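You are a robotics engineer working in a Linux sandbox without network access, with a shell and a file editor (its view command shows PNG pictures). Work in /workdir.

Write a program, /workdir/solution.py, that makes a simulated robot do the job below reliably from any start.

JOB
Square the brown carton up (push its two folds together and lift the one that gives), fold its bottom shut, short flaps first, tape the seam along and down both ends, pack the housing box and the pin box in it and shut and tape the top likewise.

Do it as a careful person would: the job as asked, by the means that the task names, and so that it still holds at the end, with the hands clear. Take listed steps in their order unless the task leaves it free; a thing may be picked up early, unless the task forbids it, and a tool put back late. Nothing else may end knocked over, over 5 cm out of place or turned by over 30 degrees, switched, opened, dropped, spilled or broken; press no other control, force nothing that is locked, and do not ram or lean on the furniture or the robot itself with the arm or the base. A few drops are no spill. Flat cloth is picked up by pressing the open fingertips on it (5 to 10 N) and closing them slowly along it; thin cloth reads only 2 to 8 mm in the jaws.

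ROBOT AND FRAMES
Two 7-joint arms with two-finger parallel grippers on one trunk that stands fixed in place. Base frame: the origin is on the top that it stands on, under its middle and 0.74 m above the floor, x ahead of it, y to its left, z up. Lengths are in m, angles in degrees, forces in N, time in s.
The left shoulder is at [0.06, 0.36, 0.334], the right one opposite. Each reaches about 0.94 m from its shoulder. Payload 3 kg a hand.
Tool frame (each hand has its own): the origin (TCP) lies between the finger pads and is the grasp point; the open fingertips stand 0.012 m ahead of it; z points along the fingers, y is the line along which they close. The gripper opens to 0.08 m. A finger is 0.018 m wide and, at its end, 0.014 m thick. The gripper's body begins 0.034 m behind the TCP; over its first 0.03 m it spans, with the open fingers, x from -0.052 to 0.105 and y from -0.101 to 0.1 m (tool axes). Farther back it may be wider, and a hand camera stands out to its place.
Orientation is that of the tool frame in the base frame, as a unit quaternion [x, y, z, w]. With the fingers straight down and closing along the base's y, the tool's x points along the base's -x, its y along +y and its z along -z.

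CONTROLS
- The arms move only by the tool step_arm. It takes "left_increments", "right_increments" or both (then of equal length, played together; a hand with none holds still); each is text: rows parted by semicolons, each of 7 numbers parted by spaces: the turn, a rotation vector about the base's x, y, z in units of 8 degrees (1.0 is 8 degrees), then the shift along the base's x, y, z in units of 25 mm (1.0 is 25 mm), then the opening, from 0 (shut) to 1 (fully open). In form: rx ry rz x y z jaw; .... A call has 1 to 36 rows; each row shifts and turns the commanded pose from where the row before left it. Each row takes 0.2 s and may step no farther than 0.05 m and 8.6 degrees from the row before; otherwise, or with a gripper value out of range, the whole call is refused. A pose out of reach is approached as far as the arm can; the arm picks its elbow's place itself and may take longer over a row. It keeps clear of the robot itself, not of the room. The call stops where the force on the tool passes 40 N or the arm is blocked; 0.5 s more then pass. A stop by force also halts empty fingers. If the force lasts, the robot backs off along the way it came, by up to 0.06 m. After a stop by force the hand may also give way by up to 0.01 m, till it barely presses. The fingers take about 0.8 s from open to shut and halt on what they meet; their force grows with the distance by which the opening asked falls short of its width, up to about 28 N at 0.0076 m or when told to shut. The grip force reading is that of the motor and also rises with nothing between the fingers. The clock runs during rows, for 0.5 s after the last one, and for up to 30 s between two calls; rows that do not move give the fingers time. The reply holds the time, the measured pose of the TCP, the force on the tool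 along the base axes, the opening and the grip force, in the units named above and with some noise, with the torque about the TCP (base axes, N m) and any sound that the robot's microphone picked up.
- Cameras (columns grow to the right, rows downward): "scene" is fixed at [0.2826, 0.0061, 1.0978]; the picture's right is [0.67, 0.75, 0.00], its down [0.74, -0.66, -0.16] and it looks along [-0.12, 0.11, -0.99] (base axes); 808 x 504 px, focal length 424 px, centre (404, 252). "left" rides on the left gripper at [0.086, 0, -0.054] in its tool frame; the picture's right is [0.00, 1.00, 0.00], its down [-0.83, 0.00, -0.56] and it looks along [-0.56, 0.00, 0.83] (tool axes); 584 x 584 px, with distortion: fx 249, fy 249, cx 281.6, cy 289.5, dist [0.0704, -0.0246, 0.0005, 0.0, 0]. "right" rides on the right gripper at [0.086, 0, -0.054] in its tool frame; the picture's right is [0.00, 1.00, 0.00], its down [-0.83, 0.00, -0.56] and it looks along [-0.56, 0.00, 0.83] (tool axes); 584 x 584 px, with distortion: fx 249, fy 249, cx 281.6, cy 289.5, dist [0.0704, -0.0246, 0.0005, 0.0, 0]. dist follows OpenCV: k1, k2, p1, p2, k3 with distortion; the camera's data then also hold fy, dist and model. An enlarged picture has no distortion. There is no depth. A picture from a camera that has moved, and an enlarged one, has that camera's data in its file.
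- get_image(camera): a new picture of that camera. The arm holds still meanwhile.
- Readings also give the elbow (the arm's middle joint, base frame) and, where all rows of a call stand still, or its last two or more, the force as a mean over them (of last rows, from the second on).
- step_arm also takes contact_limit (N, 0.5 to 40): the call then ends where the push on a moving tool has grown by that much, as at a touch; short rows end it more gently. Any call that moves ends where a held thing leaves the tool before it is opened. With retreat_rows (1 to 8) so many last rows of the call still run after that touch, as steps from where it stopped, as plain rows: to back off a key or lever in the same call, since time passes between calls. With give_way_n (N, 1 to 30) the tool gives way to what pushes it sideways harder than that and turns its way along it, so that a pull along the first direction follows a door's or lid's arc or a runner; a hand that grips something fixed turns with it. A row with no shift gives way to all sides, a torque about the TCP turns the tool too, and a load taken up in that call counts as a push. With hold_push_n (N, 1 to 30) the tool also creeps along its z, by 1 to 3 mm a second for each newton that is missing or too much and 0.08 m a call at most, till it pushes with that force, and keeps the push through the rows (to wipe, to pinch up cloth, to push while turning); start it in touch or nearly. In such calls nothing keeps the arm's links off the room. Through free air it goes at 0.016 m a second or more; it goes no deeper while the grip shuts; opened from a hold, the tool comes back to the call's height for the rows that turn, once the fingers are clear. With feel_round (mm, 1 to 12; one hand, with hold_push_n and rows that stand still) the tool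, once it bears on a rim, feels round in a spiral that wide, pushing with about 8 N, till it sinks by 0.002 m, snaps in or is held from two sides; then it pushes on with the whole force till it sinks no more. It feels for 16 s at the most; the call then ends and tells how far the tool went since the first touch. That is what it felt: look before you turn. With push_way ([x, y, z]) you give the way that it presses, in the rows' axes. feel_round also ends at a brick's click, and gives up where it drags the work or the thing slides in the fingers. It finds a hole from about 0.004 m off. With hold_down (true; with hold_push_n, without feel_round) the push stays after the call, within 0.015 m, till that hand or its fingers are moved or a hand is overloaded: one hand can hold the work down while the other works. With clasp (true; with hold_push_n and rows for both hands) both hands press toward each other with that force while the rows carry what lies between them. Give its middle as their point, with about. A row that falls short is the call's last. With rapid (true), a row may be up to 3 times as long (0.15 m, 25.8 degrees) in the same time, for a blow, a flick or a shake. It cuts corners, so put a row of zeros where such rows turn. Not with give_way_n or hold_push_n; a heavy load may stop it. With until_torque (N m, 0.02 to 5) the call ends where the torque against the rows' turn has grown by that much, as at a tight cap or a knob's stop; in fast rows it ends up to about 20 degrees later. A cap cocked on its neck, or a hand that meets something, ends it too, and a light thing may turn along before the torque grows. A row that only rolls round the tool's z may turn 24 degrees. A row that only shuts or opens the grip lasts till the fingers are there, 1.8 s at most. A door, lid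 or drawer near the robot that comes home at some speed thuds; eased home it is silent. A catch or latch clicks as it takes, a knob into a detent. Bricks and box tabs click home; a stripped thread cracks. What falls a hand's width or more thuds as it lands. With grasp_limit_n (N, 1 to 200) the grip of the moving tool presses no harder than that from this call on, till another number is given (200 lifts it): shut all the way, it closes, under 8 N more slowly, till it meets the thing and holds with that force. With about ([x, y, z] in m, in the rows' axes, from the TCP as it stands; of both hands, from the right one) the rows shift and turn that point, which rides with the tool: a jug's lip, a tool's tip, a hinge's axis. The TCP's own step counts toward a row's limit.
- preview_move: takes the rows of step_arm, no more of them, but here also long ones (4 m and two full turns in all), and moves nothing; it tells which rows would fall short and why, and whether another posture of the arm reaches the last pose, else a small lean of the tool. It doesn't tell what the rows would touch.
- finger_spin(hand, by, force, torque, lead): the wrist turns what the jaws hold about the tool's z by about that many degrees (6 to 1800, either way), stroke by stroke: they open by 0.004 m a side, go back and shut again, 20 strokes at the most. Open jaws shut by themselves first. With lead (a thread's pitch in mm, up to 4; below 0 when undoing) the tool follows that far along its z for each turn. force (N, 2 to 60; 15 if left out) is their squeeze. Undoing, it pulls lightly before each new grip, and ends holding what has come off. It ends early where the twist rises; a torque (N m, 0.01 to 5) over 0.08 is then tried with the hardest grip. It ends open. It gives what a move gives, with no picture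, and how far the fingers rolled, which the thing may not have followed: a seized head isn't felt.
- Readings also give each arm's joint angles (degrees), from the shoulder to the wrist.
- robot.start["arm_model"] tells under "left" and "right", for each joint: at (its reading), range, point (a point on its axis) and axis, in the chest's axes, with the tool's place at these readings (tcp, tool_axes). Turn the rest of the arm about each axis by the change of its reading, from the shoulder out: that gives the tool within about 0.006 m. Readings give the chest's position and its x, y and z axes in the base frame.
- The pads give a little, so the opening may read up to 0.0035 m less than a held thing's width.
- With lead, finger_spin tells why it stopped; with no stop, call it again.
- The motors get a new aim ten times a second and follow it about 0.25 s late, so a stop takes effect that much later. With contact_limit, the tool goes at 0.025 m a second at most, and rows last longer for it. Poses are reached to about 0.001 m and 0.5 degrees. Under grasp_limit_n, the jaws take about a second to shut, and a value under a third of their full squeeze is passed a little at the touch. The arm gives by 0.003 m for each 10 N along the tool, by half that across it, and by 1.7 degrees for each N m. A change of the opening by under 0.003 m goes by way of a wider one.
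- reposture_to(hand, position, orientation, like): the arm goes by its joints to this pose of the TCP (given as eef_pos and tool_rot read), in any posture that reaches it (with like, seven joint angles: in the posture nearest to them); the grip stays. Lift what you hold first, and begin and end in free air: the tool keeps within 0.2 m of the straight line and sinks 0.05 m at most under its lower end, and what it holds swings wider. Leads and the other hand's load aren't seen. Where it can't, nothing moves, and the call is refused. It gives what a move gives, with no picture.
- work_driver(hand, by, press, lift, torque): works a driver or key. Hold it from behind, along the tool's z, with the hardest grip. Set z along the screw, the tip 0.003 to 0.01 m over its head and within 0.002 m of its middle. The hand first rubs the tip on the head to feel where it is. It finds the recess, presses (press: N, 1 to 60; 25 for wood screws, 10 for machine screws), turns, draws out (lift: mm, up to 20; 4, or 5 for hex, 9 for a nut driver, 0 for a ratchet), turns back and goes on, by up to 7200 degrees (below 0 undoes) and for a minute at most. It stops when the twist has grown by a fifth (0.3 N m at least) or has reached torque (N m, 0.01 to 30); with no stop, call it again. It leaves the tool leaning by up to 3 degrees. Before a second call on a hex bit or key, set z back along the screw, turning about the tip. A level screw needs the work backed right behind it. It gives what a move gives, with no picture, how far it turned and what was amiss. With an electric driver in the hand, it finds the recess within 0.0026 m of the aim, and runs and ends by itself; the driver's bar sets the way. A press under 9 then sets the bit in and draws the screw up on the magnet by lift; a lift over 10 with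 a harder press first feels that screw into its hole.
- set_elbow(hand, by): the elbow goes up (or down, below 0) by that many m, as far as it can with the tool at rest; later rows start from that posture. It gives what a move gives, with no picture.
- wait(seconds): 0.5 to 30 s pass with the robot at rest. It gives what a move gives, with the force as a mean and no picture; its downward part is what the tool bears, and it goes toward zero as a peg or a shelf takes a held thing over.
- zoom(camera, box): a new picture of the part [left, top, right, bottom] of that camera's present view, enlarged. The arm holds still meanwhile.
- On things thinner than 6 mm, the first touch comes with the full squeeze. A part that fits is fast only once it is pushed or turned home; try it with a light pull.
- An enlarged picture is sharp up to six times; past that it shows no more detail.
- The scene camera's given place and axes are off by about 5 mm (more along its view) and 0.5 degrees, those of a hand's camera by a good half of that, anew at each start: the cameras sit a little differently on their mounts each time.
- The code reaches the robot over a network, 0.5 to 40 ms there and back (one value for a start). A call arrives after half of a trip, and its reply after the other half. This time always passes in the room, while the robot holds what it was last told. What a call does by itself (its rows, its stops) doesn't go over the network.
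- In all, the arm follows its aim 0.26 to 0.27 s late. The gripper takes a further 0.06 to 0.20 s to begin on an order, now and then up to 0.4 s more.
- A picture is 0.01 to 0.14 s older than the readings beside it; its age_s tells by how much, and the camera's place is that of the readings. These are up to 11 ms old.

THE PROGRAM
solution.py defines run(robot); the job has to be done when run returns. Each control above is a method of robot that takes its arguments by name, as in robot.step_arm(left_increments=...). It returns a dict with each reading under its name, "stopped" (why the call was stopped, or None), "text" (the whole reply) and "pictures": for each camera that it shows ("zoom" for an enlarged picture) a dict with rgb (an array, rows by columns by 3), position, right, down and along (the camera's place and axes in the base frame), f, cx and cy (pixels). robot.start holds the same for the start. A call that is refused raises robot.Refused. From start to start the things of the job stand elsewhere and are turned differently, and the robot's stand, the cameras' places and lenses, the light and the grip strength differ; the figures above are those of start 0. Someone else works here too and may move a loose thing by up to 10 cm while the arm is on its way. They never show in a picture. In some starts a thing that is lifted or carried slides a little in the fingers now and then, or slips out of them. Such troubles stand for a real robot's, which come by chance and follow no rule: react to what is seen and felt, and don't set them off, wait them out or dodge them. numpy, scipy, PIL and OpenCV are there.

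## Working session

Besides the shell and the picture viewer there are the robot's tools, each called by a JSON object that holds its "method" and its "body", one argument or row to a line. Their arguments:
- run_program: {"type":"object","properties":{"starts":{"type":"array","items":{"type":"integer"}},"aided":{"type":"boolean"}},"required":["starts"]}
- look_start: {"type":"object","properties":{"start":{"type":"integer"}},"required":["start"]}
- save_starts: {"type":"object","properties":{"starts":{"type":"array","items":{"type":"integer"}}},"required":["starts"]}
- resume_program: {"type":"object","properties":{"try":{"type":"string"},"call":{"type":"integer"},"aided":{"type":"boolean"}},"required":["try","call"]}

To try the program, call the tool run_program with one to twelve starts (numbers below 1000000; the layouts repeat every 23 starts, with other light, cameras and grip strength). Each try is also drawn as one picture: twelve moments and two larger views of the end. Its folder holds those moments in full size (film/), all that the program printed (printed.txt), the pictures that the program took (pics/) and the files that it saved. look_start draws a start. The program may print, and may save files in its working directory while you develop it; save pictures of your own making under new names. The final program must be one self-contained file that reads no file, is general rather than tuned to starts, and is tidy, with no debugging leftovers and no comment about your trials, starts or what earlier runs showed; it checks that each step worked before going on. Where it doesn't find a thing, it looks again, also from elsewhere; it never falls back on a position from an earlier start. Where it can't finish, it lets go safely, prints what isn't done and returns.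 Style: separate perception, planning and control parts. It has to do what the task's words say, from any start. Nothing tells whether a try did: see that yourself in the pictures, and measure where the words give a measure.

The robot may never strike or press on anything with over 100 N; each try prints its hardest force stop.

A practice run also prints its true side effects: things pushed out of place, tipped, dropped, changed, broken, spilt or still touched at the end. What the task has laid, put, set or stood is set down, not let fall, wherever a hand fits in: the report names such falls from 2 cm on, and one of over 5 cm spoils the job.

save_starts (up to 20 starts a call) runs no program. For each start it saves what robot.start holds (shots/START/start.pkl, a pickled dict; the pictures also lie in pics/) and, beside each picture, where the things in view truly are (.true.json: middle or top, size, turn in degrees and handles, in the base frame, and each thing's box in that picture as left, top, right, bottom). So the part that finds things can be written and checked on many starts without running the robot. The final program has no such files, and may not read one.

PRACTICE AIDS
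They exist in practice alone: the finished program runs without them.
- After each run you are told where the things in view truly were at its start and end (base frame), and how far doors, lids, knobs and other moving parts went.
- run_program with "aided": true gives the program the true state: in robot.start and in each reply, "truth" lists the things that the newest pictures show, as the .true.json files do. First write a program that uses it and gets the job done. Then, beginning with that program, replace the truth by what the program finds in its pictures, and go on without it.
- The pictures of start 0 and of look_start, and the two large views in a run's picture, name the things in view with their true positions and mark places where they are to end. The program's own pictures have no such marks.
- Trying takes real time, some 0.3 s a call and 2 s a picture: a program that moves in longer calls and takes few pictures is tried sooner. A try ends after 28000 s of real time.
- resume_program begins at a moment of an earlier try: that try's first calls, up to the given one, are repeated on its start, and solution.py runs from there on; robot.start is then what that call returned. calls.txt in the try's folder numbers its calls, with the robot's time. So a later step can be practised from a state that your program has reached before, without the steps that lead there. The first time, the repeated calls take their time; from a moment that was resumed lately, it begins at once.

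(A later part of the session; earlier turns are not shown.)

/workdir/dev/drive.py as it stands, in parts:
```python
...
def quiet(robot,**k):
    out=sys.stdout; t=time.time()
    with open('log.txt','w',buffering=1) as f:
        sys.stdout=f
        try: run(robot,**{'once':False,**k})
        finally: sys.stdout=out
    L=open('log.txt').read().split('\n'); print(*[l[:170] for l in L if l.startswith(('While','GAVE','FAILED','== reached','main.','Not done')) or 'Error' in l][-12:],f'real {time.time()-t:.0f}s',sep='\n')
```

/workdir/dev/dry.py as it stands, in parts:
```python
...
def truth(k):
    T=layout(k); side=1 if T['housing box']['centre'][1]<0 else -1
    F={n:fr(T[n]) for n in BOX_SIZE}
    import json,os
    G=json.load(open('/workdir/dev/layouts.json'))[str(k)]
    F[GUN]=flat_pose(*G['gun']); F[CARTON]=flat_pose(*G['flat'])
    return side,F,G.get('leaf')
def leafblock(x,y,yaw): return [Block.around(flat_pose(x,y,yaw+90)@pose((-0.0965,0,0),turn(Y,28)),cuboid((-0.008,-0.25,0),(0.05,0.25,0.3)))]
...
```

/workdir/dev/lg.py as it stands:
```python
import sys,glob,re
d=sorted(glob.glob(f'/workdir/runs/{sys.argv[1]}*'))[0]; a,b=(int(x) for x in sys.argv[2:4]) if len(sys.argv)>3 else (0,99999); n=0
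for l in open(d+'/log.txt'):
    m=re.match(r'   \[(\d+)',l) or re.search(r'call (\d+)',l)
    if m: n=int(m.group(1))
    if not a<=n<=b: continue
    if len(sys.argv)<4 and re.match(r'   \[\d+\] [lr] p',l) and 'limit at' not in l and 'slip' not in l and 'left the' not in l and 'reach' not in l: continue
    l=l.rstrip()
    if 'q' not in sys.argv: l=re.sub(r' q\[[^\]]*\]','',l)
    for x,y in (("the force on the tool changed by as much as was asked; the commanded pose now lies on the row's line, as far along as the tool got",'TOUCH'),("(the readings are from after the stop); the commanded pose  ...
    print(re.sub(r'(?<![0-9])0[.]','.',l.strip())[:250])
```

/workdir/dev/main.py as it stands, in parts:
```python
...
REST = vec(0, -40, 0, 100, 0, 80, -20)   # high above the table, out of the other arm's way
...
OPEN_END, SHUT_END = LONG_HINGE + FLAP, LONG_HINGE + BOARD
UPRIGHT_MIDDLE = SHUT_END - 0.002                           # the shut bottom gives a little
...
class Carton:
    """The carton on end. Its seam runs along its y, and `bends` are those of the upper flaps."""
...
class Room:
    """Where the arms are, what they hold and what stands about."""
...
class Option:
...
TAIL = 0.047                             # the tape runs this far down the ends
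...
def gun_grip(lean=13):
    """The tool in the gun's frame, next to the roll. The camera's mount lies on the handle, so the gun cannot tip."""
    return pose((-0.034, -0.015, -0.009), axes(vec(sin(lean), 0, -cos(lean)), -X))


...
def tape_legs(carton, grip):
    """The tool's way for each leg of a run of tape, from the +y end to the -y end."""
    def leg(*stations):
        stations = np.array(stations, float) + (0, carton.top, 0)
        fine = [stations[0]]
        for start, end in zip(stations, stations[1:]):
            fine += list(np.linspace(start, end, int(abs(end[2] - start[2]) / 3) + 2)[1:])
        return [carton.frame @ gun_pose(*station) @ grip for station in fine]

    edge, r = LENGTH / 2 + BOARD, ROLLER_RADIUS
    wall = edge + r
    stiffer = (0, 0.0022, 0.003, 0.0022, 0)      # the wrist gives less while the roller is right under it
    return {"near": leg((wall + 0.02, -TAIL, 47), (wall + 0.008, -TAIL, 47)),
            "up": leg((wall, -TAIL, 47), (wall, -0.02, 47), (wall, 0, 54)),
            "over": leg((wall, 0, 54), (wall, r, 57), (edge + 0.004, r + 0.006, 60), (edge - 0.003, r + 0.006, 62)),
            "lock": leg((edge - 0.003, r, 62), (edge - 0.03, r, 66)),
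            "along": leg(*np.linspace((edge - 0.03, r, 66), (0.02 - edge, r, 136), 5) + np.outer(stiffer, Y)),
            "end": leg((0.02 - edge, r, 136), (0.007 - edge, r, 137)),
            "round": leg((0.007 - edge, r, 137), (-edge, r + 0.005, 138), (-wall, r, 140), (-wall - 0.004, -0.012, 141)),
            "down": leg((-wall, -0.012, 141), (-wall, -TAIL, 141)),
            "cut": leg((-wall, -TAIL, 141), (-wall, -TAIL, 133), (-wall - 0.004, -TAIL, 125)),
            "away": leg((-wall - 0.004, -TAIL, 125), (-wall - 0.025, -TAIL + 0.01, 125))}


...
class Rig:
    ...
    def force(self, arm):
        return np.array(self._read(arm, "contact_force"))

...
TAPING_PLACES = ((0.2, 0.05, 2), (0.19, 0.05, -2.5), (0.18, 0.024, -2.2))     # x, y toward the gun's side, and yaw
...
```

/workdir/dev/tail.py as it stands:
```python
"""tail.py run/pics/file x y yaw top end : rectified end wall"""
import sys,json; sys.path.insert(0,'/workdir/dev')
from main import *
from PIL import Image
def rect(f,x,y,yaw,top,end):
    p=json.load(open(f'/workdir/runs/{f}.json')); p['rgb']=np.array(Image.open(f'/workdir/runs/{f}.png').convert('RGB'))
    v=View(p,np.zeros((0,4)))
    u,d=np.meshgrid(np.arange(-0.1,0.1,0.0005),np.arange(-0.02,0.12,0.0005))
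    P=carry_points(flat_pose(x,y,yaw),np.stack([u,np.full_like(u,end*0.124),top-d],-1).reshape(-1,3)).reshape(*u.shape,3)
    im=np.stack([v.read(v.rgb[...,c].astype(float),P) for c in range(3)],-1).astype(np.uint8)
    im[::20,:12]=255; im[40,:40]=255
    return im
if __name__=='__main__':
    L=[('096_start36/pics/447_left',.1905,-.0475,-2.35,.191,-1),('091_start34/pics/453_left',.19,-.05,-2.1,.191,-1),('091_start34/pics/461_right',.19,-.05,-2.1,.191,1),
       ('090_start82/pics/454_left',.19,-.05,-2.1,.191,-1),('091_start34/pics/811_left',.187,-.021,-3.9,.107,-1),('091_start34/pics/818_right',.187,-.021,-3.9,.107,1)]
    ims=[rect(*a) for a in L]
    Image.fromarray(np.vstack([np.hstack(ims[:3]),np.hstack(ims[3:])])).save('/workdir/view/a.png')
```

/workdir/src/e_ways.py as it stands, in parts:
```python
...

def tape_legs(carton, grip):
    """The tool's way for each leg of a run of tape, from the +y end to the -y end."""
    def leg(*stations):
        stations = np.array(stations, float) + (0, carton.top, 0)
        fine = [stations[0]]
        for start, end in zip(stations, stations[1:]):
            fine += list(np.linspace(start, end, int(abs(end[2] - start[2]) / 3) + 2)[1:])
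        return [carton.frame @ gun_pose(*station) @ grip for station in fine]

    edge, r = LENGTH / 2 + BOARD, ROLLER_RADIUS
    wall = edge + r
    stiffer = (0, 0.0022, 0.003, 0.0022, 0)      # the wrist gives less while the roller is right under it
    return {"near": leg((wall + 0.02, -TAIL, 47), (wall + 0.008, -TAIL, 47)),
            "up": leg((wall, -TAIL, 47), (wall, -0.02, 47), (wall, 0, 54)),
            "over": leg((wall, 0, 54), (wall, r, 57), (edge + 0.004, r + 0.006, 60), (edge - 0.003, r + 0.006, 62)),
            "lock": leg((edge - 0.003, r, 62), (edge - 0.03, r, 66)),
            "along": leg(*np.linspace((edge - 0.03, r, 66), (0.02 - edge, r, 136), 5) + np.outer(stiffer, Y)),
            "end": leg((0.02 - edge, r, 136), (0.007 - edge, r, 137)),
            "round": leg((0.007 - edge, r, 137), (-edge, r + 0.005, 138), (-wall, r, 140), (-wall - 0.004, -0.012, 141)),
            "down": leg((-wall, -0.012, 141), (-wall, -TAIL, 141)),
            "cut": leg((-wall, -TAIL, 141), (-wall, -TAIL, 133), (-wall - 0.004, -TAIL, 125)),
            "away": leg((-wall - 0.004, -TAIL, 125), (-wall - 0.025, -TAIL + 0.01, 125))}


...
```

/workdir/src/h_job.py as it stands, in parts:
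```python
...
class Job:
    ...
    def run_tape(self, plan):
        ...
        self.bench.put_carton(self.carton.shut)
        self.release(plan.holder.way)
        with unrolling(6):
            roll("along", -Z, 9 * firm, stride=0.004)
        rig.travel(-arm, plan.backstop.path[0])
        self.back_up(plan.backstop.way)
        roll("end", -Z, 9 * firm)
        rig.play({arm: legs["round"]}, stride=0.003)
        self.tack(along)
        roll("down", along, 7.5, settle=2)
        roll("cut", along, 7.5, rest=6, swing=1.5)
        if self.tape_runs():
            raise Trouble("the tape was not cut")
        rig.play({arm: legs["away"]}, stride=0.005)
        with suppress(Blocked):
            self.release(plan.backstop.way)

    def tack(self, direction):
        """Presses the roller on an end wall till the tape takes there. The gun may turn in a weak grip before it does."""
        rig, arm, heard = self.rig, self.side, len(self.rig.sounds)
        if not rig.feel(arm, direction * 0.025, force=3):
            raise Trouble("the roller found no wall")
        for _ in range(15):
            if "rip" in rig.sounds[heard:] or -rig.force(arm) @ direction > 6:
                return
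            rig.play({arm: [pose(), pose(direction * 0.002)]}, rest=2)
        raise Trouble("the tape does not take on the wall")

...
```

```bash
cd /workdir; python3 dev/lg.py 097_start36 340 409 | sed 's/np.float64//; s/l p\[[^r]*r p/r p/' | cut -c1-200; ls runs/097_start36/pics | tail -6
```

```text
[345] r p[.1942,.146,.3436] F[-.4,1.6,4.0] o.0222 g21 {push: (6.2459999999999996)} heard: rip
[346] r p[.1872,.0277,.3709] F[-.4,-.4,5.5] o.0234 g21 {push: (6.2459999999999996)} heard: rip,rip,rip
[347] r p[.1799,-.097,.379] F[.1,.3,4.1] o.0221 g21 {push: (6.2459999999999996)} heard: rip,rip
[348] r p[.1722,-.2182,.3592] F[.0,-.4,.2] o.0221 g21 {push: (6.2459999999999996)} heard: rip,rip,rip
[349] r p[.1702,-.2566,.3478] F[.3,.1,-1.0] o.0221 g21 {push: (6.2459999999999996)}
[354] l p[.1534,-.0058,.4031] F[-.3,-.5,-1.0] o.0499
[355] l p[.1538,-.0056,.2182] F[-.3,.0,-.6] o.0499
[356] l p[.1535,-.0061,.2009] F[.0,-.2,-.1] o.0499 {lim: 2.5} stopped in row 12 (left hand): TOUCH
[357] l p[.1536,-.006,.2007] F[-1.0,.0,10.7] o.05 {push: 11,'hold_down': True}
[358] r p[.1701,-.2562,.3453] F[.2,-.3,3.5] o.0221 g21 {push: (6.2459999999999996)} heard: rip
[359] r p[.1689,-.272,.3423] F[.2,.0,4.1] o.0223 g21 {push: (6.2459999999999996)}
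[360] r p[.1666,-.3041,.3106] F[-.4,.5,-4.9] o.0221 g21
[361] r p[.1665,-.2961,.3101] F[-1.7,-.3,-4.0] o.0221 g21 {lim: 3} stopped in row 7 (right hand): TOUCH
[362] r p[.1673,-.2936,.31] F[1.1,-3.7,-4.6] o.0223 g21
[363] r p[.1676,-.2925,.3094] F[-.3,-3.5,-3.7] o.0224 g21
[364] r p[.1672,-.2903,.3094] F[.2,-3.3,-4.5] o.0225 g21
[365] r p[.1666,-.2881,.31] F[-.1,-3.4,-3.3] o.0231 g21
[366] r p[.1672,-.2862,.3091] F[.8,-4.1,-3.9] o.023 g21
[367] r p[.1678,-.2841,.3096] F[-.1,-3.3,-4.1] o.0237 g21
[368] r p[.1684,-.2818,.3096] F[.0,-2.7,-4.6] o.0236 g20  heard: rip
[369] r p[.1685,-.281,.3102] F[.0,-3.5,-3.8] o.0237 g21 {push: 7.5}
[370] r p[.1688,-.2769,.2753] F[.9,-6.7,-1.6] o.0245 g21 {push: 7.5} heard: snap
[371] r p[.1693,-.2768,.2749] F[-.5,-7.9,-1.0] o.0245 g21 {push: 7.5}
[372] r p[.1706,-.2467,.3018] F[-.7,-5.8,1.3] o.0245 g21 {push: 7.5}
[373] r p[.1693,-.2661,.311] F[-.3,.0,-3.8] o.0245 g21
[374] l p[.1521,-.0071,.3979] F[.2,.3,1.2] o.05
[378] plan right .36 [-96,11,-1,162,-132,-17,21]
[380] REFUSED right [-81,-10,1,137,-87,26,19] [-129,-5,4,127,-140,-22,40] jm:10.501 dex:.013 base:.251@0/10 s12-3 self:.172@0/10 s12-2 other:.472@9/10 s1-0
[381] r p[.0951,-.9313,.3656] F[.0,.1,-3.7] o.0219 g20
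[382] REFUSED right [-83,1,-10,148,-116,0,23] [-96,11,-1,162,-132,-17,21] jm:11.871 dex:.011 base:.014 base:.030@9/10 s24-1 self:.098@9/10 s12-1 other:.503@0/10 s0-0
[383] r p[.1418,-.564,.0716] F[.4,.1,-4.2] o.0219 g21
[384] r p[.1444,-.5661,.0352] F[.1,.9,-3.9] o.0219 g21
[385] r p[.1432,-.5657,.0196] F[-.1,.8,-4.7] o.0219 g21 {lim: 2.5} stopped in row 10 (right hand): TOUCH
[386] r p[.1431,-.5658,.0207] F[-.2,.1,-.7] o.0602
[387] r p[.1428,-.5664,.0713] F[.4,-.1,-.8] o.0602
[394|pic6] fit_carton [.192,-.048,-1.324,-1.964,90.0,89.927,90.049,89.723] a.91 v1.00 |
[394|pic6] seam_taped True |
[401|pic7] end_taped True |
[409|pic8] end_taped True |
== reached 7 call 409 t 860
450_left.json
450_left.png
457_left.json
457_left.png
466_right.json
466_right.png
```

```bash
cd /workdir; python3 - <<'E'
import sys; sys.path.insert(0,'dev')
from tail import *
L=[('097_start36/pics/457_left',.192,-.047,-1.3,.191,-1),('097_start36/pics/466_right',.192,-.047,-1.3,.191,1)]
Image.fromarray(np.hstack([rect(*a) for a in L]+[np.array(Image.open('runs/097_start36/pics/450_left.png').convert('RGB').resize((280,280)))])).save('view/a.png')
E
```

```text
(no output)
```

View /workdir/view/a.png

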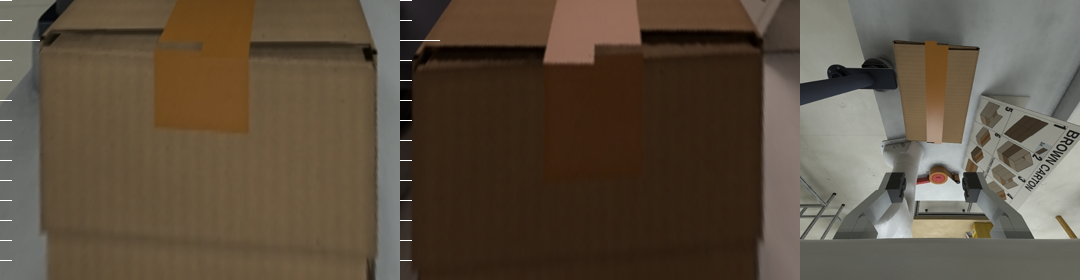

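```bash
cd /workdir; ls runs/001* runs/002* 2>/dev/null | head -40; ls runs/*/pics/*zoom*.png | head -30; ls view | head -40
```

```text
runs/082_start25/pics/384_zoom.png
runs/093_start36/pics/433_zoom.png
a.png
b.png
starts0.png
starts1.png
starts2.png
starts3.png
```

```bash
cd /workdir; python3 - <<'E'
from PIL import Image
import glob
fs=sorted(glob.glob('runs/091_start36/pics/*.png'))[3:9]
print(fs)
im=Image.new('RGB',(1752,1168))
for i,f in enumerate(fs): im.paste(Image.open(f),(i%3*584,i//3*584))
im.save('view/a.png')
E
```

```text
['runs/091_start36/pics/006_left.png', 'runs/091_start36/pics/012_left.png', 'runs/091_start36/pics/015_right.png', 'runs/091_start36/pics/021_right.png', 'runs/091_start36/pics/029_left.png', 'runs/091_start36/pics/032_left.png']
```

View /workdir/view/a.png

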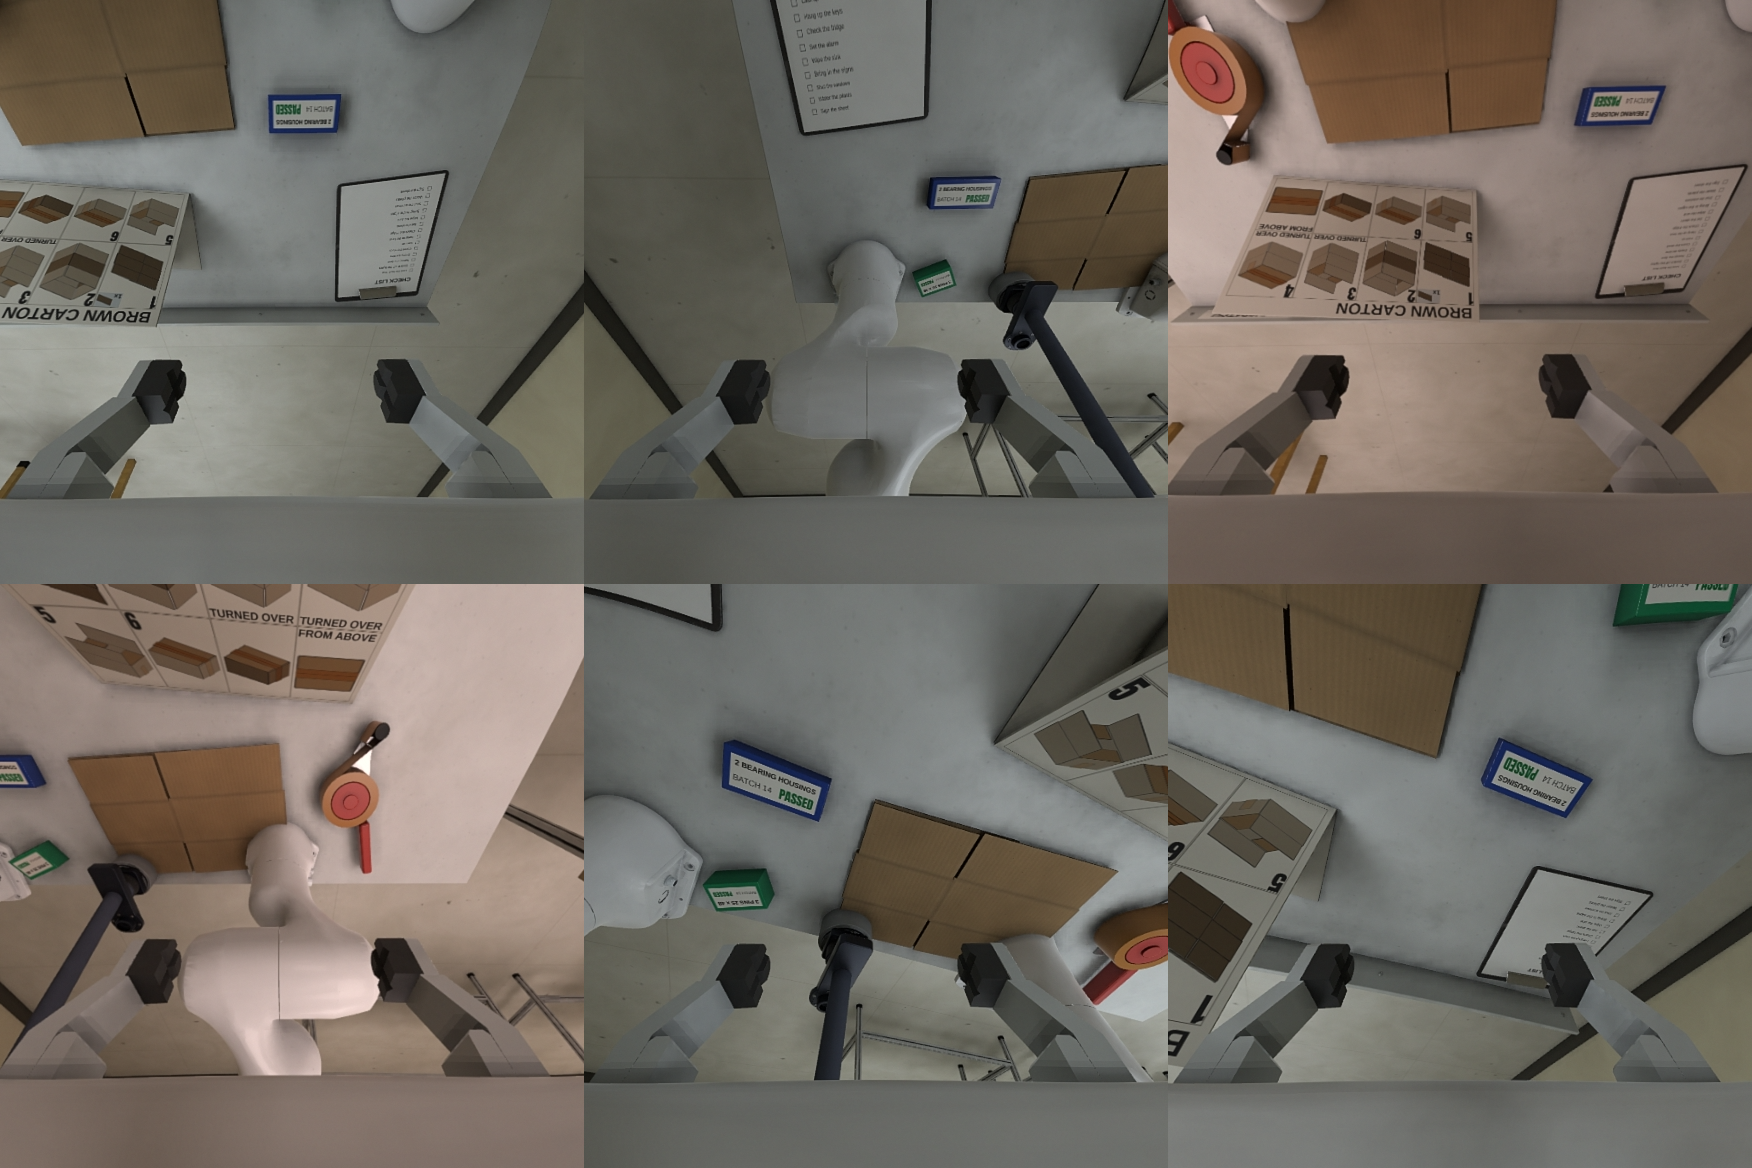

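```bash
cd /workdir; cat /tmp/scan.py; ls dev | tr '\n' ' '; cat dev/sc.py
```

```text
import sys,time; sys.path.insert(0,'/workdir/dev')
from dry import *
for k in map(int,sys.argv[1].split(',')):
    side,F,lf=truth(k); room=Room({1:REST,-1:REST})
    if lf: room.blocks['leaflet']=leafblock(*lf)
    for middle in (OPEN_END,UPRIGHT_MIDDLE):
        print(k,middle, 'side',side)
        for x,y in ((0.2,0.05),(0.19,0.05),(0.19,0.035),(0.18,0.035),(0.18,0.024),(0.172,0.024)):
            row=[]; t=time.time()
            for b in (-3,-1.5,0,1.5,3,4.5):
                p=PT(room,side,Carton(x,y*side,side-2+b,middle),gun_grip())
                row.append(f'{p.score:5.2f}' if p else ' none')
            print(x,y,*row,f'{(time.time()-t)/6:.1f}s',sep='  ',flush=True)
__pycache__ build.py cal.py cl.py col.py d2.sh drive.py dry.py e1.py ed.py ends.py film.py fv.py kin.py layouts.json lg.py lib.py main.py ov.py p1.py p2.py p3.py p4.py p5.py pk.py probes.pkl reach.py s1.py s10.py s11.py s12.py s2.py s3.py s4.py s5.py s6.py s7.py s8.py s9.py sc.py sheet.py sq.py t.py t1.py t2.py t3.py t4.py t5.py t6.py t7.py tail.py tp.py tr.py wrapper.py from main import *
import time,sys
np.set_printoptions(precision=4,suppress=True,linewidth=200)
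LF={2:(0.529,-0.25,-90),3:(0.559,-0.073,-87),4:(0.537,-0.137,-85),5:(0.523,-0.193,-91),10:(0.498,-0.187,-78),11:(0.471,-0.053,-87),12:(0.566,-0.134,-90),13:(0.453,-0.284,-93),15:(0.49,-0.091,-76)}
def leaf(k):
    x,y,yaw=LF[k]; return [Block.around(flat_pose(x,y,yaw+90)@pose((-0.0965,0,0),turn(Y,28)),cuboid((0,-0.21,0),(0.03,0.21,0.3)))]
def mkroom(side,boxes=True):
    r=Room({1:REST,-1:REST})
    if side<0: r.blocks.update({k:leaf(k) for k in (10,11,13,15)})
    if boxes: r.blocks.update(h=[Block.around(flat_pose(0.215,-side*0.295,0),box_shape(BOX_SIZE['housing box'])[0])],p=[Block.around(flat_pose(0.215,-side*0.385,0),box_shape(BOX_SIZE['pin box'])[0])])
    return r
def say(o): return 'none' if not o else f"{o[0].score:.2f} n{sum(x.score>0.5 for x in o)} {o[0].path[0].round().astype(int).tolist()}->{o[0].path[-1].round().astype(int).tolist()}"
def parts(room,arm,o,touch=()):
    P=o.path; S=P[::3]; C,r=arm_spheres(arm,S,room.loads[arm]); f=np.vstack([BASE_SPHERES,POST_SPHERES])
    g=lambda a,b:(C[:,a:b],r[a:b])
    d=dict(jm=joint_margin(P).min(),dex=np.linalg.svd(Chain(S).jacobian(),compute_uv=False)[:,-1].min(),base=sphere_gap(*g(ELBOW,LOAD),BASE_SPHERES[:,:3],BASE_SPHERES[:,3]).min()-FOOT_GAP,post=sphere_gap(*g(2,None),POST_SPHERES[:,:3],POST_SPHERES[:,3]).min(),self=sphere_gap(*g(12,None),*g(0,5)).min(),web=sphere_gap(*g(HAND,None),*g(5,7)).min(),fold=sphere_gap(*g(HAND,None),*g(FORE,WRIST)).min(),tab=(C[:,:HAND,2]-r[:HAND]).min(),htab=(C[:,HAND:HAND+8,2]-r[HAND:HAND+8]).min())
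    oc,orr=arm_spheres(-arm,np.atleast_2d(room.joints[-arm]),room.loads[-arm]); d['other']=sphere_gap(C,r-ARM_GAP*(np.arange(len(r))>=LOAD),oc.reshape(-1,3),np.tile(orr+ARM_GAP*(np.arange(len(orr))<LOAD),len(oc))).min()
    for k,b in room.blocks.items(): d[k]=min(x.gaps(*g(0,HAND if k in touch else None)).min() for x in b)
    return ' '.join(f'{k}:{v:.3f}' for k,v in d.items() if k in('jm','dex') or v<0.035)
def best(room,arm,way,touch=(),**kw):
    o=options(room,arm,way,touch,**kw); return say(o)+(' '+parts(room,arm,o[0],touch) if o else '')

import json
def layout(s):
    T={}
    for c in('scene','left','right'):
        for x in json.load(open(f'/workdir/shots/{s}/pics/000_{c}.true.json'))['things']: T[x['name']]=x
    return T
def fr(t): return flat_pose(*t['centre'][:2],t['yaw'])

def who(room,arm,o):
    C,r=arm_spheres(arm,o.path,room.loads[arm]); out=[]
    def mn(a,b,c,rr,tag,off=0):
        d=np.linalg.norm(C[:,a:b,None]-c[...,None,:,:],axis=-1)-r[a:b,None]-rr; t,i,j=np.unravel_index(d.argmin(),d.shape); out.append(f'{tag}:{d.min()-off:.3f}@{t}/{len(C)} s{i+a}-{j}')
    mn(7,None,BASE_SPHERES[:,:3],BASE_SPHERES[:,3],'base'); mn(12,None,C[:,:5],r[:5],'self')
    oc,orr=arm_spheres(-arm,room.joints[-arm],room.loads[-arm]); mn(0,None,oc,orr,'other',ARM_GAP)
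    return ' '.join(out)
```

```bash
cd /workdir; cat > /tmp/far.py <<'E'
import sys,time,re; sys.path.insert(0,'/workdir/dev')
from dry import *
import main,inspect,sc
src=inspect.getsource(main.tape_legs)
for k in map(int,sys.argv[1].split(',')):
    side,F,lf=truth(k); room=Room({1:REST,-1:REST})
    if lf: room.blocks['leaflet']=leafblock(*lf)
    for middle in (OPEN_END,UPRIGHT_MIDDLE):
        for far,inw in ((141,0),(141,0.015),(144,0.015),(147,0.015)):
            exec(src.replace('leg((-wall, -0.012, 141), (-wall, -TAIL, 141))',f'leg((-wall, -0.012, 141), (-wall+{inw}, -0.012, 141), (-wall+{inw}, -TAIL, {far}))').replace('leg((-wall, -TAIL, 141),',f'leg((-wall+{inw}, -TAIL, {far}),'),main.__dict__)
            row=[]
            for x,y,yaw in TAPING_PLACES:
                p=PT(room,side,Carton(x,y*side,yaw,middle),gun_grip())
                row.append(f'{p.gun.score:5.2f}/{p.backstop.score:5.2f}' if p else '       none')
            print(k,middle,far,inw,*row,sep='  ',flush=True)
E
export OMP_NUM_THREADS=1 OPENBLAS_NUM_THREADS=1; (python3 /tmp/far.py 1 > /tmp/a.txt & python3 /tmp/far.py 13,4 > /tmp/b.txt; wait); cat /tmp/a.txt /tmp/b.txt
```

```text
1  0.1365  141  0   0.63/ 0.65   0.80/-0.24   0.62/-0.09
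1  0.1365  141  0.015   0.68/ 0.88   0.80/-0.07   0.62/ 0.05
1  0.1365  144  0.015   0.68/ 0.63   0.89/-0.10   0.62/-0.07
1  0.1365  147  0.015   0.57/ 0.53   0.87/-0.52   0.50/-0.14
1  0.052500000000000005  141  0   0.34/ 0.73   0.72/ 0.82   0.58/ 0.40
1  0.052500000000000005  141  0.015   0.39/ 1.00   0.76/ 0.79   0.62/ 0.46
1  0.052500000000000005  144  0.015   0.39/ 1.00   0.76/ 0.82   0.62/ 0.40
1  0.052500000000000005  147  0.015   0.34/ 0.51   0.72/ 0.82   0.58/ 0.35
13  0.1365  141  0   0.72/ 1.00   0.67/ 1.00   0.59/ 1.00
13  0.1365  141  0.015   0.74/ 1.00   0.67/ 1.00   0.59/ 1.00
13  0.1365  144  0.015   0.44/ 1.00   0.67/ 1.00   0.59/ 1.00
13  0.1365  147  0.015   0.25/ 1.00   0.67/ 1.00   0.59/ 1.00
13  0.052500000000000005  141  0         none   0.21/ 0.86   0.50/ 0.65
13  0.052500000000000005  141  0.015         none   0.21/ 0.86   0.50/ 0.65
13  0.052500000000000005  144  0.015         none   0.02/ 0.86   0.31/ 0.65
13  0.052500000000000005  147  0.015         none         none   0.17/ 0.65
4  0.1365  141  0   1.16/ 1.00   0.67/ 1.00   0.59/ 1.00
4  0.1365  141  0.015   1.16/ 1.00   0.67/ 1.00   0.59/ 1.00
4  0.1365  144  0.015   1.16/ 1.00   0.67/ 1.00   0.59/ 1.00
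4  0.1365  147  0.015   1.16/ 1.00   0.67/ 1.00   0.59/ 1.00
4  0.052500000000000005  141  0   1.12/ 0.94   0.50/ 0.86   0.54/ 0.65
4  0.052500000000000005  141  0.015   1.17/ 0.94   0.63/ 0.86   0.75/ 0.65
4  0.052500000000000005  144  0.015   1.17/ 0.94   0.46/ 0.86   0.54/ 0.65
4  0.052500000000000005  147  0.015   1.12/ 0.94   0.34/ 0.86   0.40/ 0.65
```

```bash
cd /workdir; python3 - <<'E'
import sys; sys.path.insert(0,'dev'); from ed import sub
sub('src/e_ways.py','''def tape_legs(carton, grip):
    """The tool's way for each leg of a run of tape, from the +y end to the -y end."""''','''def tape_legs(carton, grip, twist=0):
    """The tool's way for each leg of a run of tape, from the +y end to the -y end.

    On the last wall, the hand makes up for `twist` degrees by which the gun has turned in its fingers.
    """''',
'''leg((-wall, -0.012, 141), (-wall, -TAIL, 141))''','''leg((-wall, -0.012, 141), (-wall, -0.02, 141 + twist), (-wall, -TAIL, 141 + twist))''',
'''leg((-wall, -TAIL, 141), (-wall, -TAIL, 133)''','''leg((-wall, -TAIL, 141 + twist), (-wall, -TAIL, 133)''')
sub('src/h_job.py','''        self.tack(along)
''','''        legs = tape_legs(self.carton, gun_grip(), twist=min(self.tack(along) / 0.004, 3.5))
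''',
'''        """Presses the roller on an end wall till the tape takes there. The gun may turn in a weak grip before it does."""''',
'''        """Presses the roller on an end wall till the tape takes, and tells how far the gun gave way in the fingers."""''',
'''        for _ in range(15):
            if "rip" in rig.sounds[heard:] or -rig.force(arm) @ direction > 6:
                return
''','''        for pushed in np.arange(0, 0.03, 0.002):
            if "rip" in rig.sounds[heard:] or -rig.force(arm) @ direction > 6:
                return pushed
''')
E
python3 dev/build.py
cat > solution.py <<'E'
import sys; sys.path.insert(0,'/workdir/dev'); import drive
def run(robot):
    drive.quiet(robot,verbose=True,resume=('091_start39',6),until=7,once=True)
E
```

```text
(no output)
```

{"method": "resume_program", "body": {
  "try": "091_start39",
  "call": 256
}}

```text
start 39: the program ran to its end; ended at 857 s after 150 calls; force stops 0; side effects: none; picture: runs/098_start39/film.png
truly, at the start (base frame, m): housing box middle [0.182, -0.109, 0.015], turned 94.0 degrees; brown carton inside top [0.16, 0.165, 0.089], turned 90.0 degrees; pin box middle [0.071, -0.166, 0.02], turned 74.0 degrees; brown carton back bottom flap middle [0.209, 0.335, 0.012], turned to 0.0 degrees (shut 90.0, open 0.0)
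truly, at the end (base frame, m): brown carton middle [0.284, 0.051, 0.137], turned 94.0 degrees; housing box middle [0.251, -0.27, 0.015], turned -180.0 degrees; brown carton inside top [0.198, 0.045, 0.181], turned 94.0 degrees; pin box middle [0.266, -0.367, 0.02], turned 0.0 degrees; brown carton left bottom flap middle [0.204, -0.031, 0.18], turned to 93.9 degrees (shut 90.0, open 0.0); brown carton left wall middle [0.206, -0.074, 0.137], turned to 88.1 degrees (shut 90.0, open 0.0); brown carton front bottom flap middle [0.241, 0.048, 0.187], turned to 90.1 degrees (shut 90.0, open 0.0); brown carton back bottom flap middle [0.154, 0.047, 0.187], turned to 90.4 degrees (shut 90.0, open 0.0); brown carton left top flap middle [0.206, -0.074, 0.047], turned to 0.0 degrees (shut 90.0, open 0.0); brown carton back wall middle [0.111, 0.044, 0.137], turned to 91.9 degrees (shut 90.0, open 0.0); brown carton right bottom flap middle [0.191, 0.126, 0.181], turned to 93.5 degrees (shut 90.0, open 0.0); brown carton front top flap middle [0.284, 0.051, 0.043], turned to 0.5 degrees (shut 90.0, open 0.0); brown carton right wall middle [0.189, 0.169, 0.137], turned to 88.1 degrees (shut 90.0, open 0.0)
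truly, parts that move: brown carton back bottom flap turns from 90 (shut) to 0 (open) degrees: 0 at the start, 0 to 90.4 on the way, 90.4 at the end; brown carton left bottom flap turns from 90 (shut) to 0 (open) degrees: 0 at the start, 0 to 163.1 on the way, 93.9 at the end; brown carton left wall turns from 90 (shut) to 0 (open) degrees: 2 at the start, 2 to 135 on the way, 88.1 at the end; brown carton front bottom flap turns from 90 (shut) to 0 (open) degrees: 0 at the start, -1.3 to 90.4 on the way, 90.1 at the end; brown carton left top flap turns from 90 (shut) to 0 (open) degrees: 0 at the start, 0 to 0 on the way, 0 at the end; brown carton front top flap turns from 90 (shut) to 0 (open) degrees: 0 at the start, 0 to 4.5 on the way, 0.5 at the end; brown carton back wall turns from 90 (shut) to 0 (open) degrees: 178 at the start, 45 to 178 on the way, 91.9 at the end; brown carton back top flap turns from 90 (shut) to 0 (open) degrees: 0 at the start, 0 to 3.8 on the way, 1.4 at the end
FAILED Traceback (most recent call last):
main.Trouble: the tape does not lie along the seam and down both ends
real 319s
```

```bash
cd /workdir; python3 dev/lg.py 098_start39 300 409 | sed 's/np.float64//' | cut -c1-200; ls runs/098_start39/pics | tail -6
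```

```text
[300] l p[.1177,.6064,.071] F[-.6,.0,-3.8] o.0218 g21 r p[.2016,-.0034,.2006] F[-.4,-1.6,10.2] o.0254
[301] r p[.2016,-.0034,.2006] F[-.3,-.9,11.4] rp
[302] r p[.2016,-.0034,.2006] F[-.8,-1.8,10.5] rp
[303] r p[.2016,-.0034,.2006] F[.0,-.5,10.6] rp
[304] r p[.2016,-.0034,.2006] F[.0,-.3,11.0] rp
[305] r p[.2016,-.0033,.2006] F[.5,-.9,10.8] rp
[306] l p[.1702,.3354,.2498] F[2.3,.3,-4.3] o.0218 g20 r p[.2016,-.0033,.2006] F[-.5,-.5,10.9] o.0254
[307] l p[.1706,.3236,.2489] F[1.1,1.4,-4.1] o.0218 g21 r p[.2016,-.0033,.2006] F[-.2,-1.2,10.4] o.0254 {lim: 3} heard: rip stopped in row 8 (left hand): TOUCH
[308] l p[.1701,.322,.2491] F[1.1,4.1,-3.7] o.0218 g21 r p[.2016,-.0034,.2006] F[-1.3,-1.7,10.2] o.0254 {push: (5.168571428571429)}
[309] l p[.1716,.3075,.3129] F[.7,1.6,-3.7] o.0222 g21 r p[.2016,-.0034,.2006] F[-.6,-1.1,10.0] o.0254 {push: (5.168571428571429)} heard: rip
[310] l p[.1735,.2745,.348] F[.2,-1.0,-3.4] o.022 g21 r p[.2016,-.0033,.2006] F[.0,-1.1,10.9] o.0254
[311] l p[.1734,.2745,.339] F[.1,.5,1.2] o.022 g21 r p[.2016,-.0033,.2006] F[.8,-.5,10.6] o.0254 {push: (6.202285714285715)} heard: rip
[312] l p[.1768,.2381,.3427] F[.1,1.6,4.4] o.0221 g21 r p[.2016,-.0033,.2006] F[-.1,-1.6,10.2] o.0254 {push: (6.202285714285715)} heard: rip
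[313] r p[.2019,-.0037,.2898] F[-.3,.5,.1] o.0254
[318] l p[.1768,.2381,.3424] F[.2,-.4,2.6] o.0222 g21 {push: (6.202285714285715)}
[319] l p[.1844,.1194,.3677] F[.2,.8,6.0] o.0236 g21 {push: (6.202285714285715)} heard: rip,rip,rip,rip
[320] l p[.1904,-.005,.3772] F[-.1,.2,1.3] o.0218 g22 {push: (6.202285714285715)} heard: rip,rip
[321] l p[.1982,-.1266,.3579] F[.2,-.7,-1.9] o.0218 g21 {push: (6.202285714285715)} heard: rip,rip,rip
[322] l p[.2008,-.1648,.346] F[-.4,-.7,1.7] o.0218 g21 {push: (6.202285714285715)} heard: rip
[325] REFUSED right [-16,38,106,54,-45,100,-53] [-18,79,159,33,-69,100,-58] jm:5.000 dex:.017 base:.246@9/10 s8-3 self:.279@9/10 s12-4 other:.035@3/10 s5-31
[326] r p[.5472,-.0061,.754] F[-.6,-.1,-.3] o.0254
[337] r p[.1518,.0333,.4058] F[-.9,.4,-.4] o.0497
[338] r p[.151,.0842,.2195] F[.1,-.6,-.9] o.0497
[339] r p[.151,.0834,.2031] F[-.4,.0,.6] o.0497 {lim: 2.5} stopped in row 10 (right hand): TOUCH
[340] r p[.1508,.0835,.2028] F[1.3,-4.6,12.7] o.0497 {push: 11,'hold_down': True}
[341] l p[.2004,-.1649,.3451] F[-.4,-.2,1.0] o.0218 g20 r p[.1508,.0836,.2028] F[1.3,-3.8,9.7] o.0497 {push: (6.202285714285715)}
[342] l p[.2018,-.1804,.3434] F[.2,-.4,2.9] o.0218 g21 r p[.1508,.0836,.2028] F[.6,-3.1,10.2] o.0497 {push: (6.202285714285715)}
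[343] l p[.2042,-.2139,.3104] F[-.5,-.5,-3.8] o.0218 g21 r p[.1507,.0837,.2028] F[.7,-3.0,9.4] o.0497
[344] l p[.2035,-.1995,.3099] F[.5,-.6,-4.4] o.0227 g20 r p[.1507,.0845,.2029] F[-.1,.4,11.4] o.0497 {lim: 3} stopped in row 10 (left hand): TOUCH
[345] l p[.2033,-.1973,.3105] F[-.3,-2.7,-4.0] o.0227 g20 r p[.1507,.0845,.2029] F[.6,.8,11.3] o.0497
[346] l p[.2033,-.1946,.3105] F[.1,-2.7,-3.8] o.0228 g20 r p[.1507,.0845,.2029] F[.8,.3,11.2] o.0497
[347] l p[.2032,-.1932,.3101] F[.2,-3.0,-3.6] o.0232 g21 r p[.1507,.0845,.2029] F[-.2,.3,11.6] o.0497
[348] l p[.2033,-.1917,.3107] F[.5,-2.6,-3.5] o.0232 g21 r p[.1507,.0845,.2029] F[-.7,.7,11.0] o.0497
[349] l p[.203,-.1897,.3117] F[-.2,-3.7,-3.7] o.0235 g21 r p[.1507,.0845,.2029] F[-.2,.6,12.0] o.0497
[350] l p[.2029,-.1878,.3105] F[.2,-3.5,-3.6] o.0235 g21 r p[.1507,.0845,.2029] F[-.3,1.1,11.4] o.0497
[351] l p[.2018,-.1854,.3109] F[.3,-2.6,-3.9] o.024 g22 r p[.1507,.0845,.2029] F[1.0,.3,11.3] o.0497
[352] l p[.2017,-.1839,.3104] F[-.6,-3.1,-3.0] o.0244 g21 r p[.1507,.0845,.2029] F[.5,.9,11.1] o.0497
[353] l p[.2015,-.1827,.3108] F[-.2,-4.4,-4.0] o.0248 g21 r p[.1507,.0846,.2029] F[.1,.0,11.4] o.0497
[354] l p[.2015,-.1803,.3111] F[.4,-6.7,-3.4] o.0248 g21 r p[.1507,.0846,.2029] F[.4,.6,10.8] o.0497  heard: snap
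[355] l p[.2014,-.18,.3115] F[-.2,-6.2,-2.4] o.0248 g21 r p[.1507,.0846,.2029] F[.8,1.5,11.2] o.0497 {push: 7.5}
[356] l p[.2018,-.1834,.2699] F[.4,-11.5,1.1] o.026 g21 r p[.1507,.0854,.2029] F[.0,4.2,11.2] o.0494 {push: 7.5} heard: rip,snap
[357] l p[.2019,-.1839,.2692] F[1.0,-7.9,.1] o.026 g21 r p[.1507,.0854,.2029] F[-.5,5.7,10.2] o.0494 {push: 7.5}
[358] l p[.1996,-.1477,.3027] F[.0,-6.3,2.5] o.0261 g21 r p[.1507,.0853,.2029] F[.0,3.6,10.8] o.0494 {push: 7.5}
[359] l p[.2011,-.167,.3114] F[-.2,1.1,-3.7] o.0239 g21 r p[.1507,.0853,.2029] F[.4,3.4,11.0] o.0494
[360] r p[.1522,.0305,.4002] F[.2,.4,-.1] o.0493
[363] REFUSED right [-62,66,150,51,24,102,-60] [-68,70,154,11,31,115,-59] jm:5.093 dex:.004 base:.254@9/10 s8-3 self:.271@9/10 s12-4 other:.054@0/10 s0-31
[364] r p[.3229,-.6534,.9357] F[.2,.7,.4] o.0493
[372] plan left .50 [-65,18,5,148,152,-25,-24]
[374] REFUSED left [-52,15,15,99,112,16,4] [-92,5,6,98,147,-28,-39] jm:5.000 dex:.012 base:.277@0/10 s8-8 self:.291@9/10 s16-4 other:.473@0/10 s0-0
[375] l p[.3736,.9945,.4583] F[.8,-.7,-5.7] o.022 g21
[379] l p[.1172,.6079,.0366] F[.1,1.1,-4.7] o.022 g21
[380] l p[.1165,.6072,.0195] F[.8,1.1,-2.8] o.022 g21 {lim: 2.5} stopped in row 10 (left hand): TOUCH
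[381] l p[.1165,.6072,.0195] F[.1,-.4,-.4] o.0597
[382] l p[.1149,.6088,.0704] F[.6,.4,.0] o.0597
[388|pic4] fit_carton [.198,.048,3.861,-1.804,89.93,90.0,89.598,90.034] a.90 v1.00 |
[388|pic4] seam_taped True |
[395|pic5] end_taped True |
[403|pic6] end_taped False |
FAILED Traceback (most recent call last):
File "/workdir/dev/drive.py",line 80,in run
if once: steps[i][1]()
~~~~~~~~~~~^^
File "/workdir/dev/main.py",line 1814,in tape
raise Trouble("the tape does not lie along the seam and down both ends")
main.Trouble: the tape does not lie along the seam and down both ends

444_right.json
444_right.png
451_right.json
451_right.png
459_left.json
459_left.png
```

```bash
cd /workdir; python3 - <<'E'
import sys; sys.path.insert(0,'dev')
from tail import *
L=[('098_start39/pics/451_right',.198,.048,3.9,.191,1),('098_start39/pics/459_left',.198,.048,3.9,.191,-1)]
Image.fromarray(np.hstack([rect(*a) for a in L]+[np.array(Image.open('runs/098_start39/pics/444_right.png').convert('RGB').resize((280,280)))])).save('view/a.png')
E
```

```text
(no output)
```

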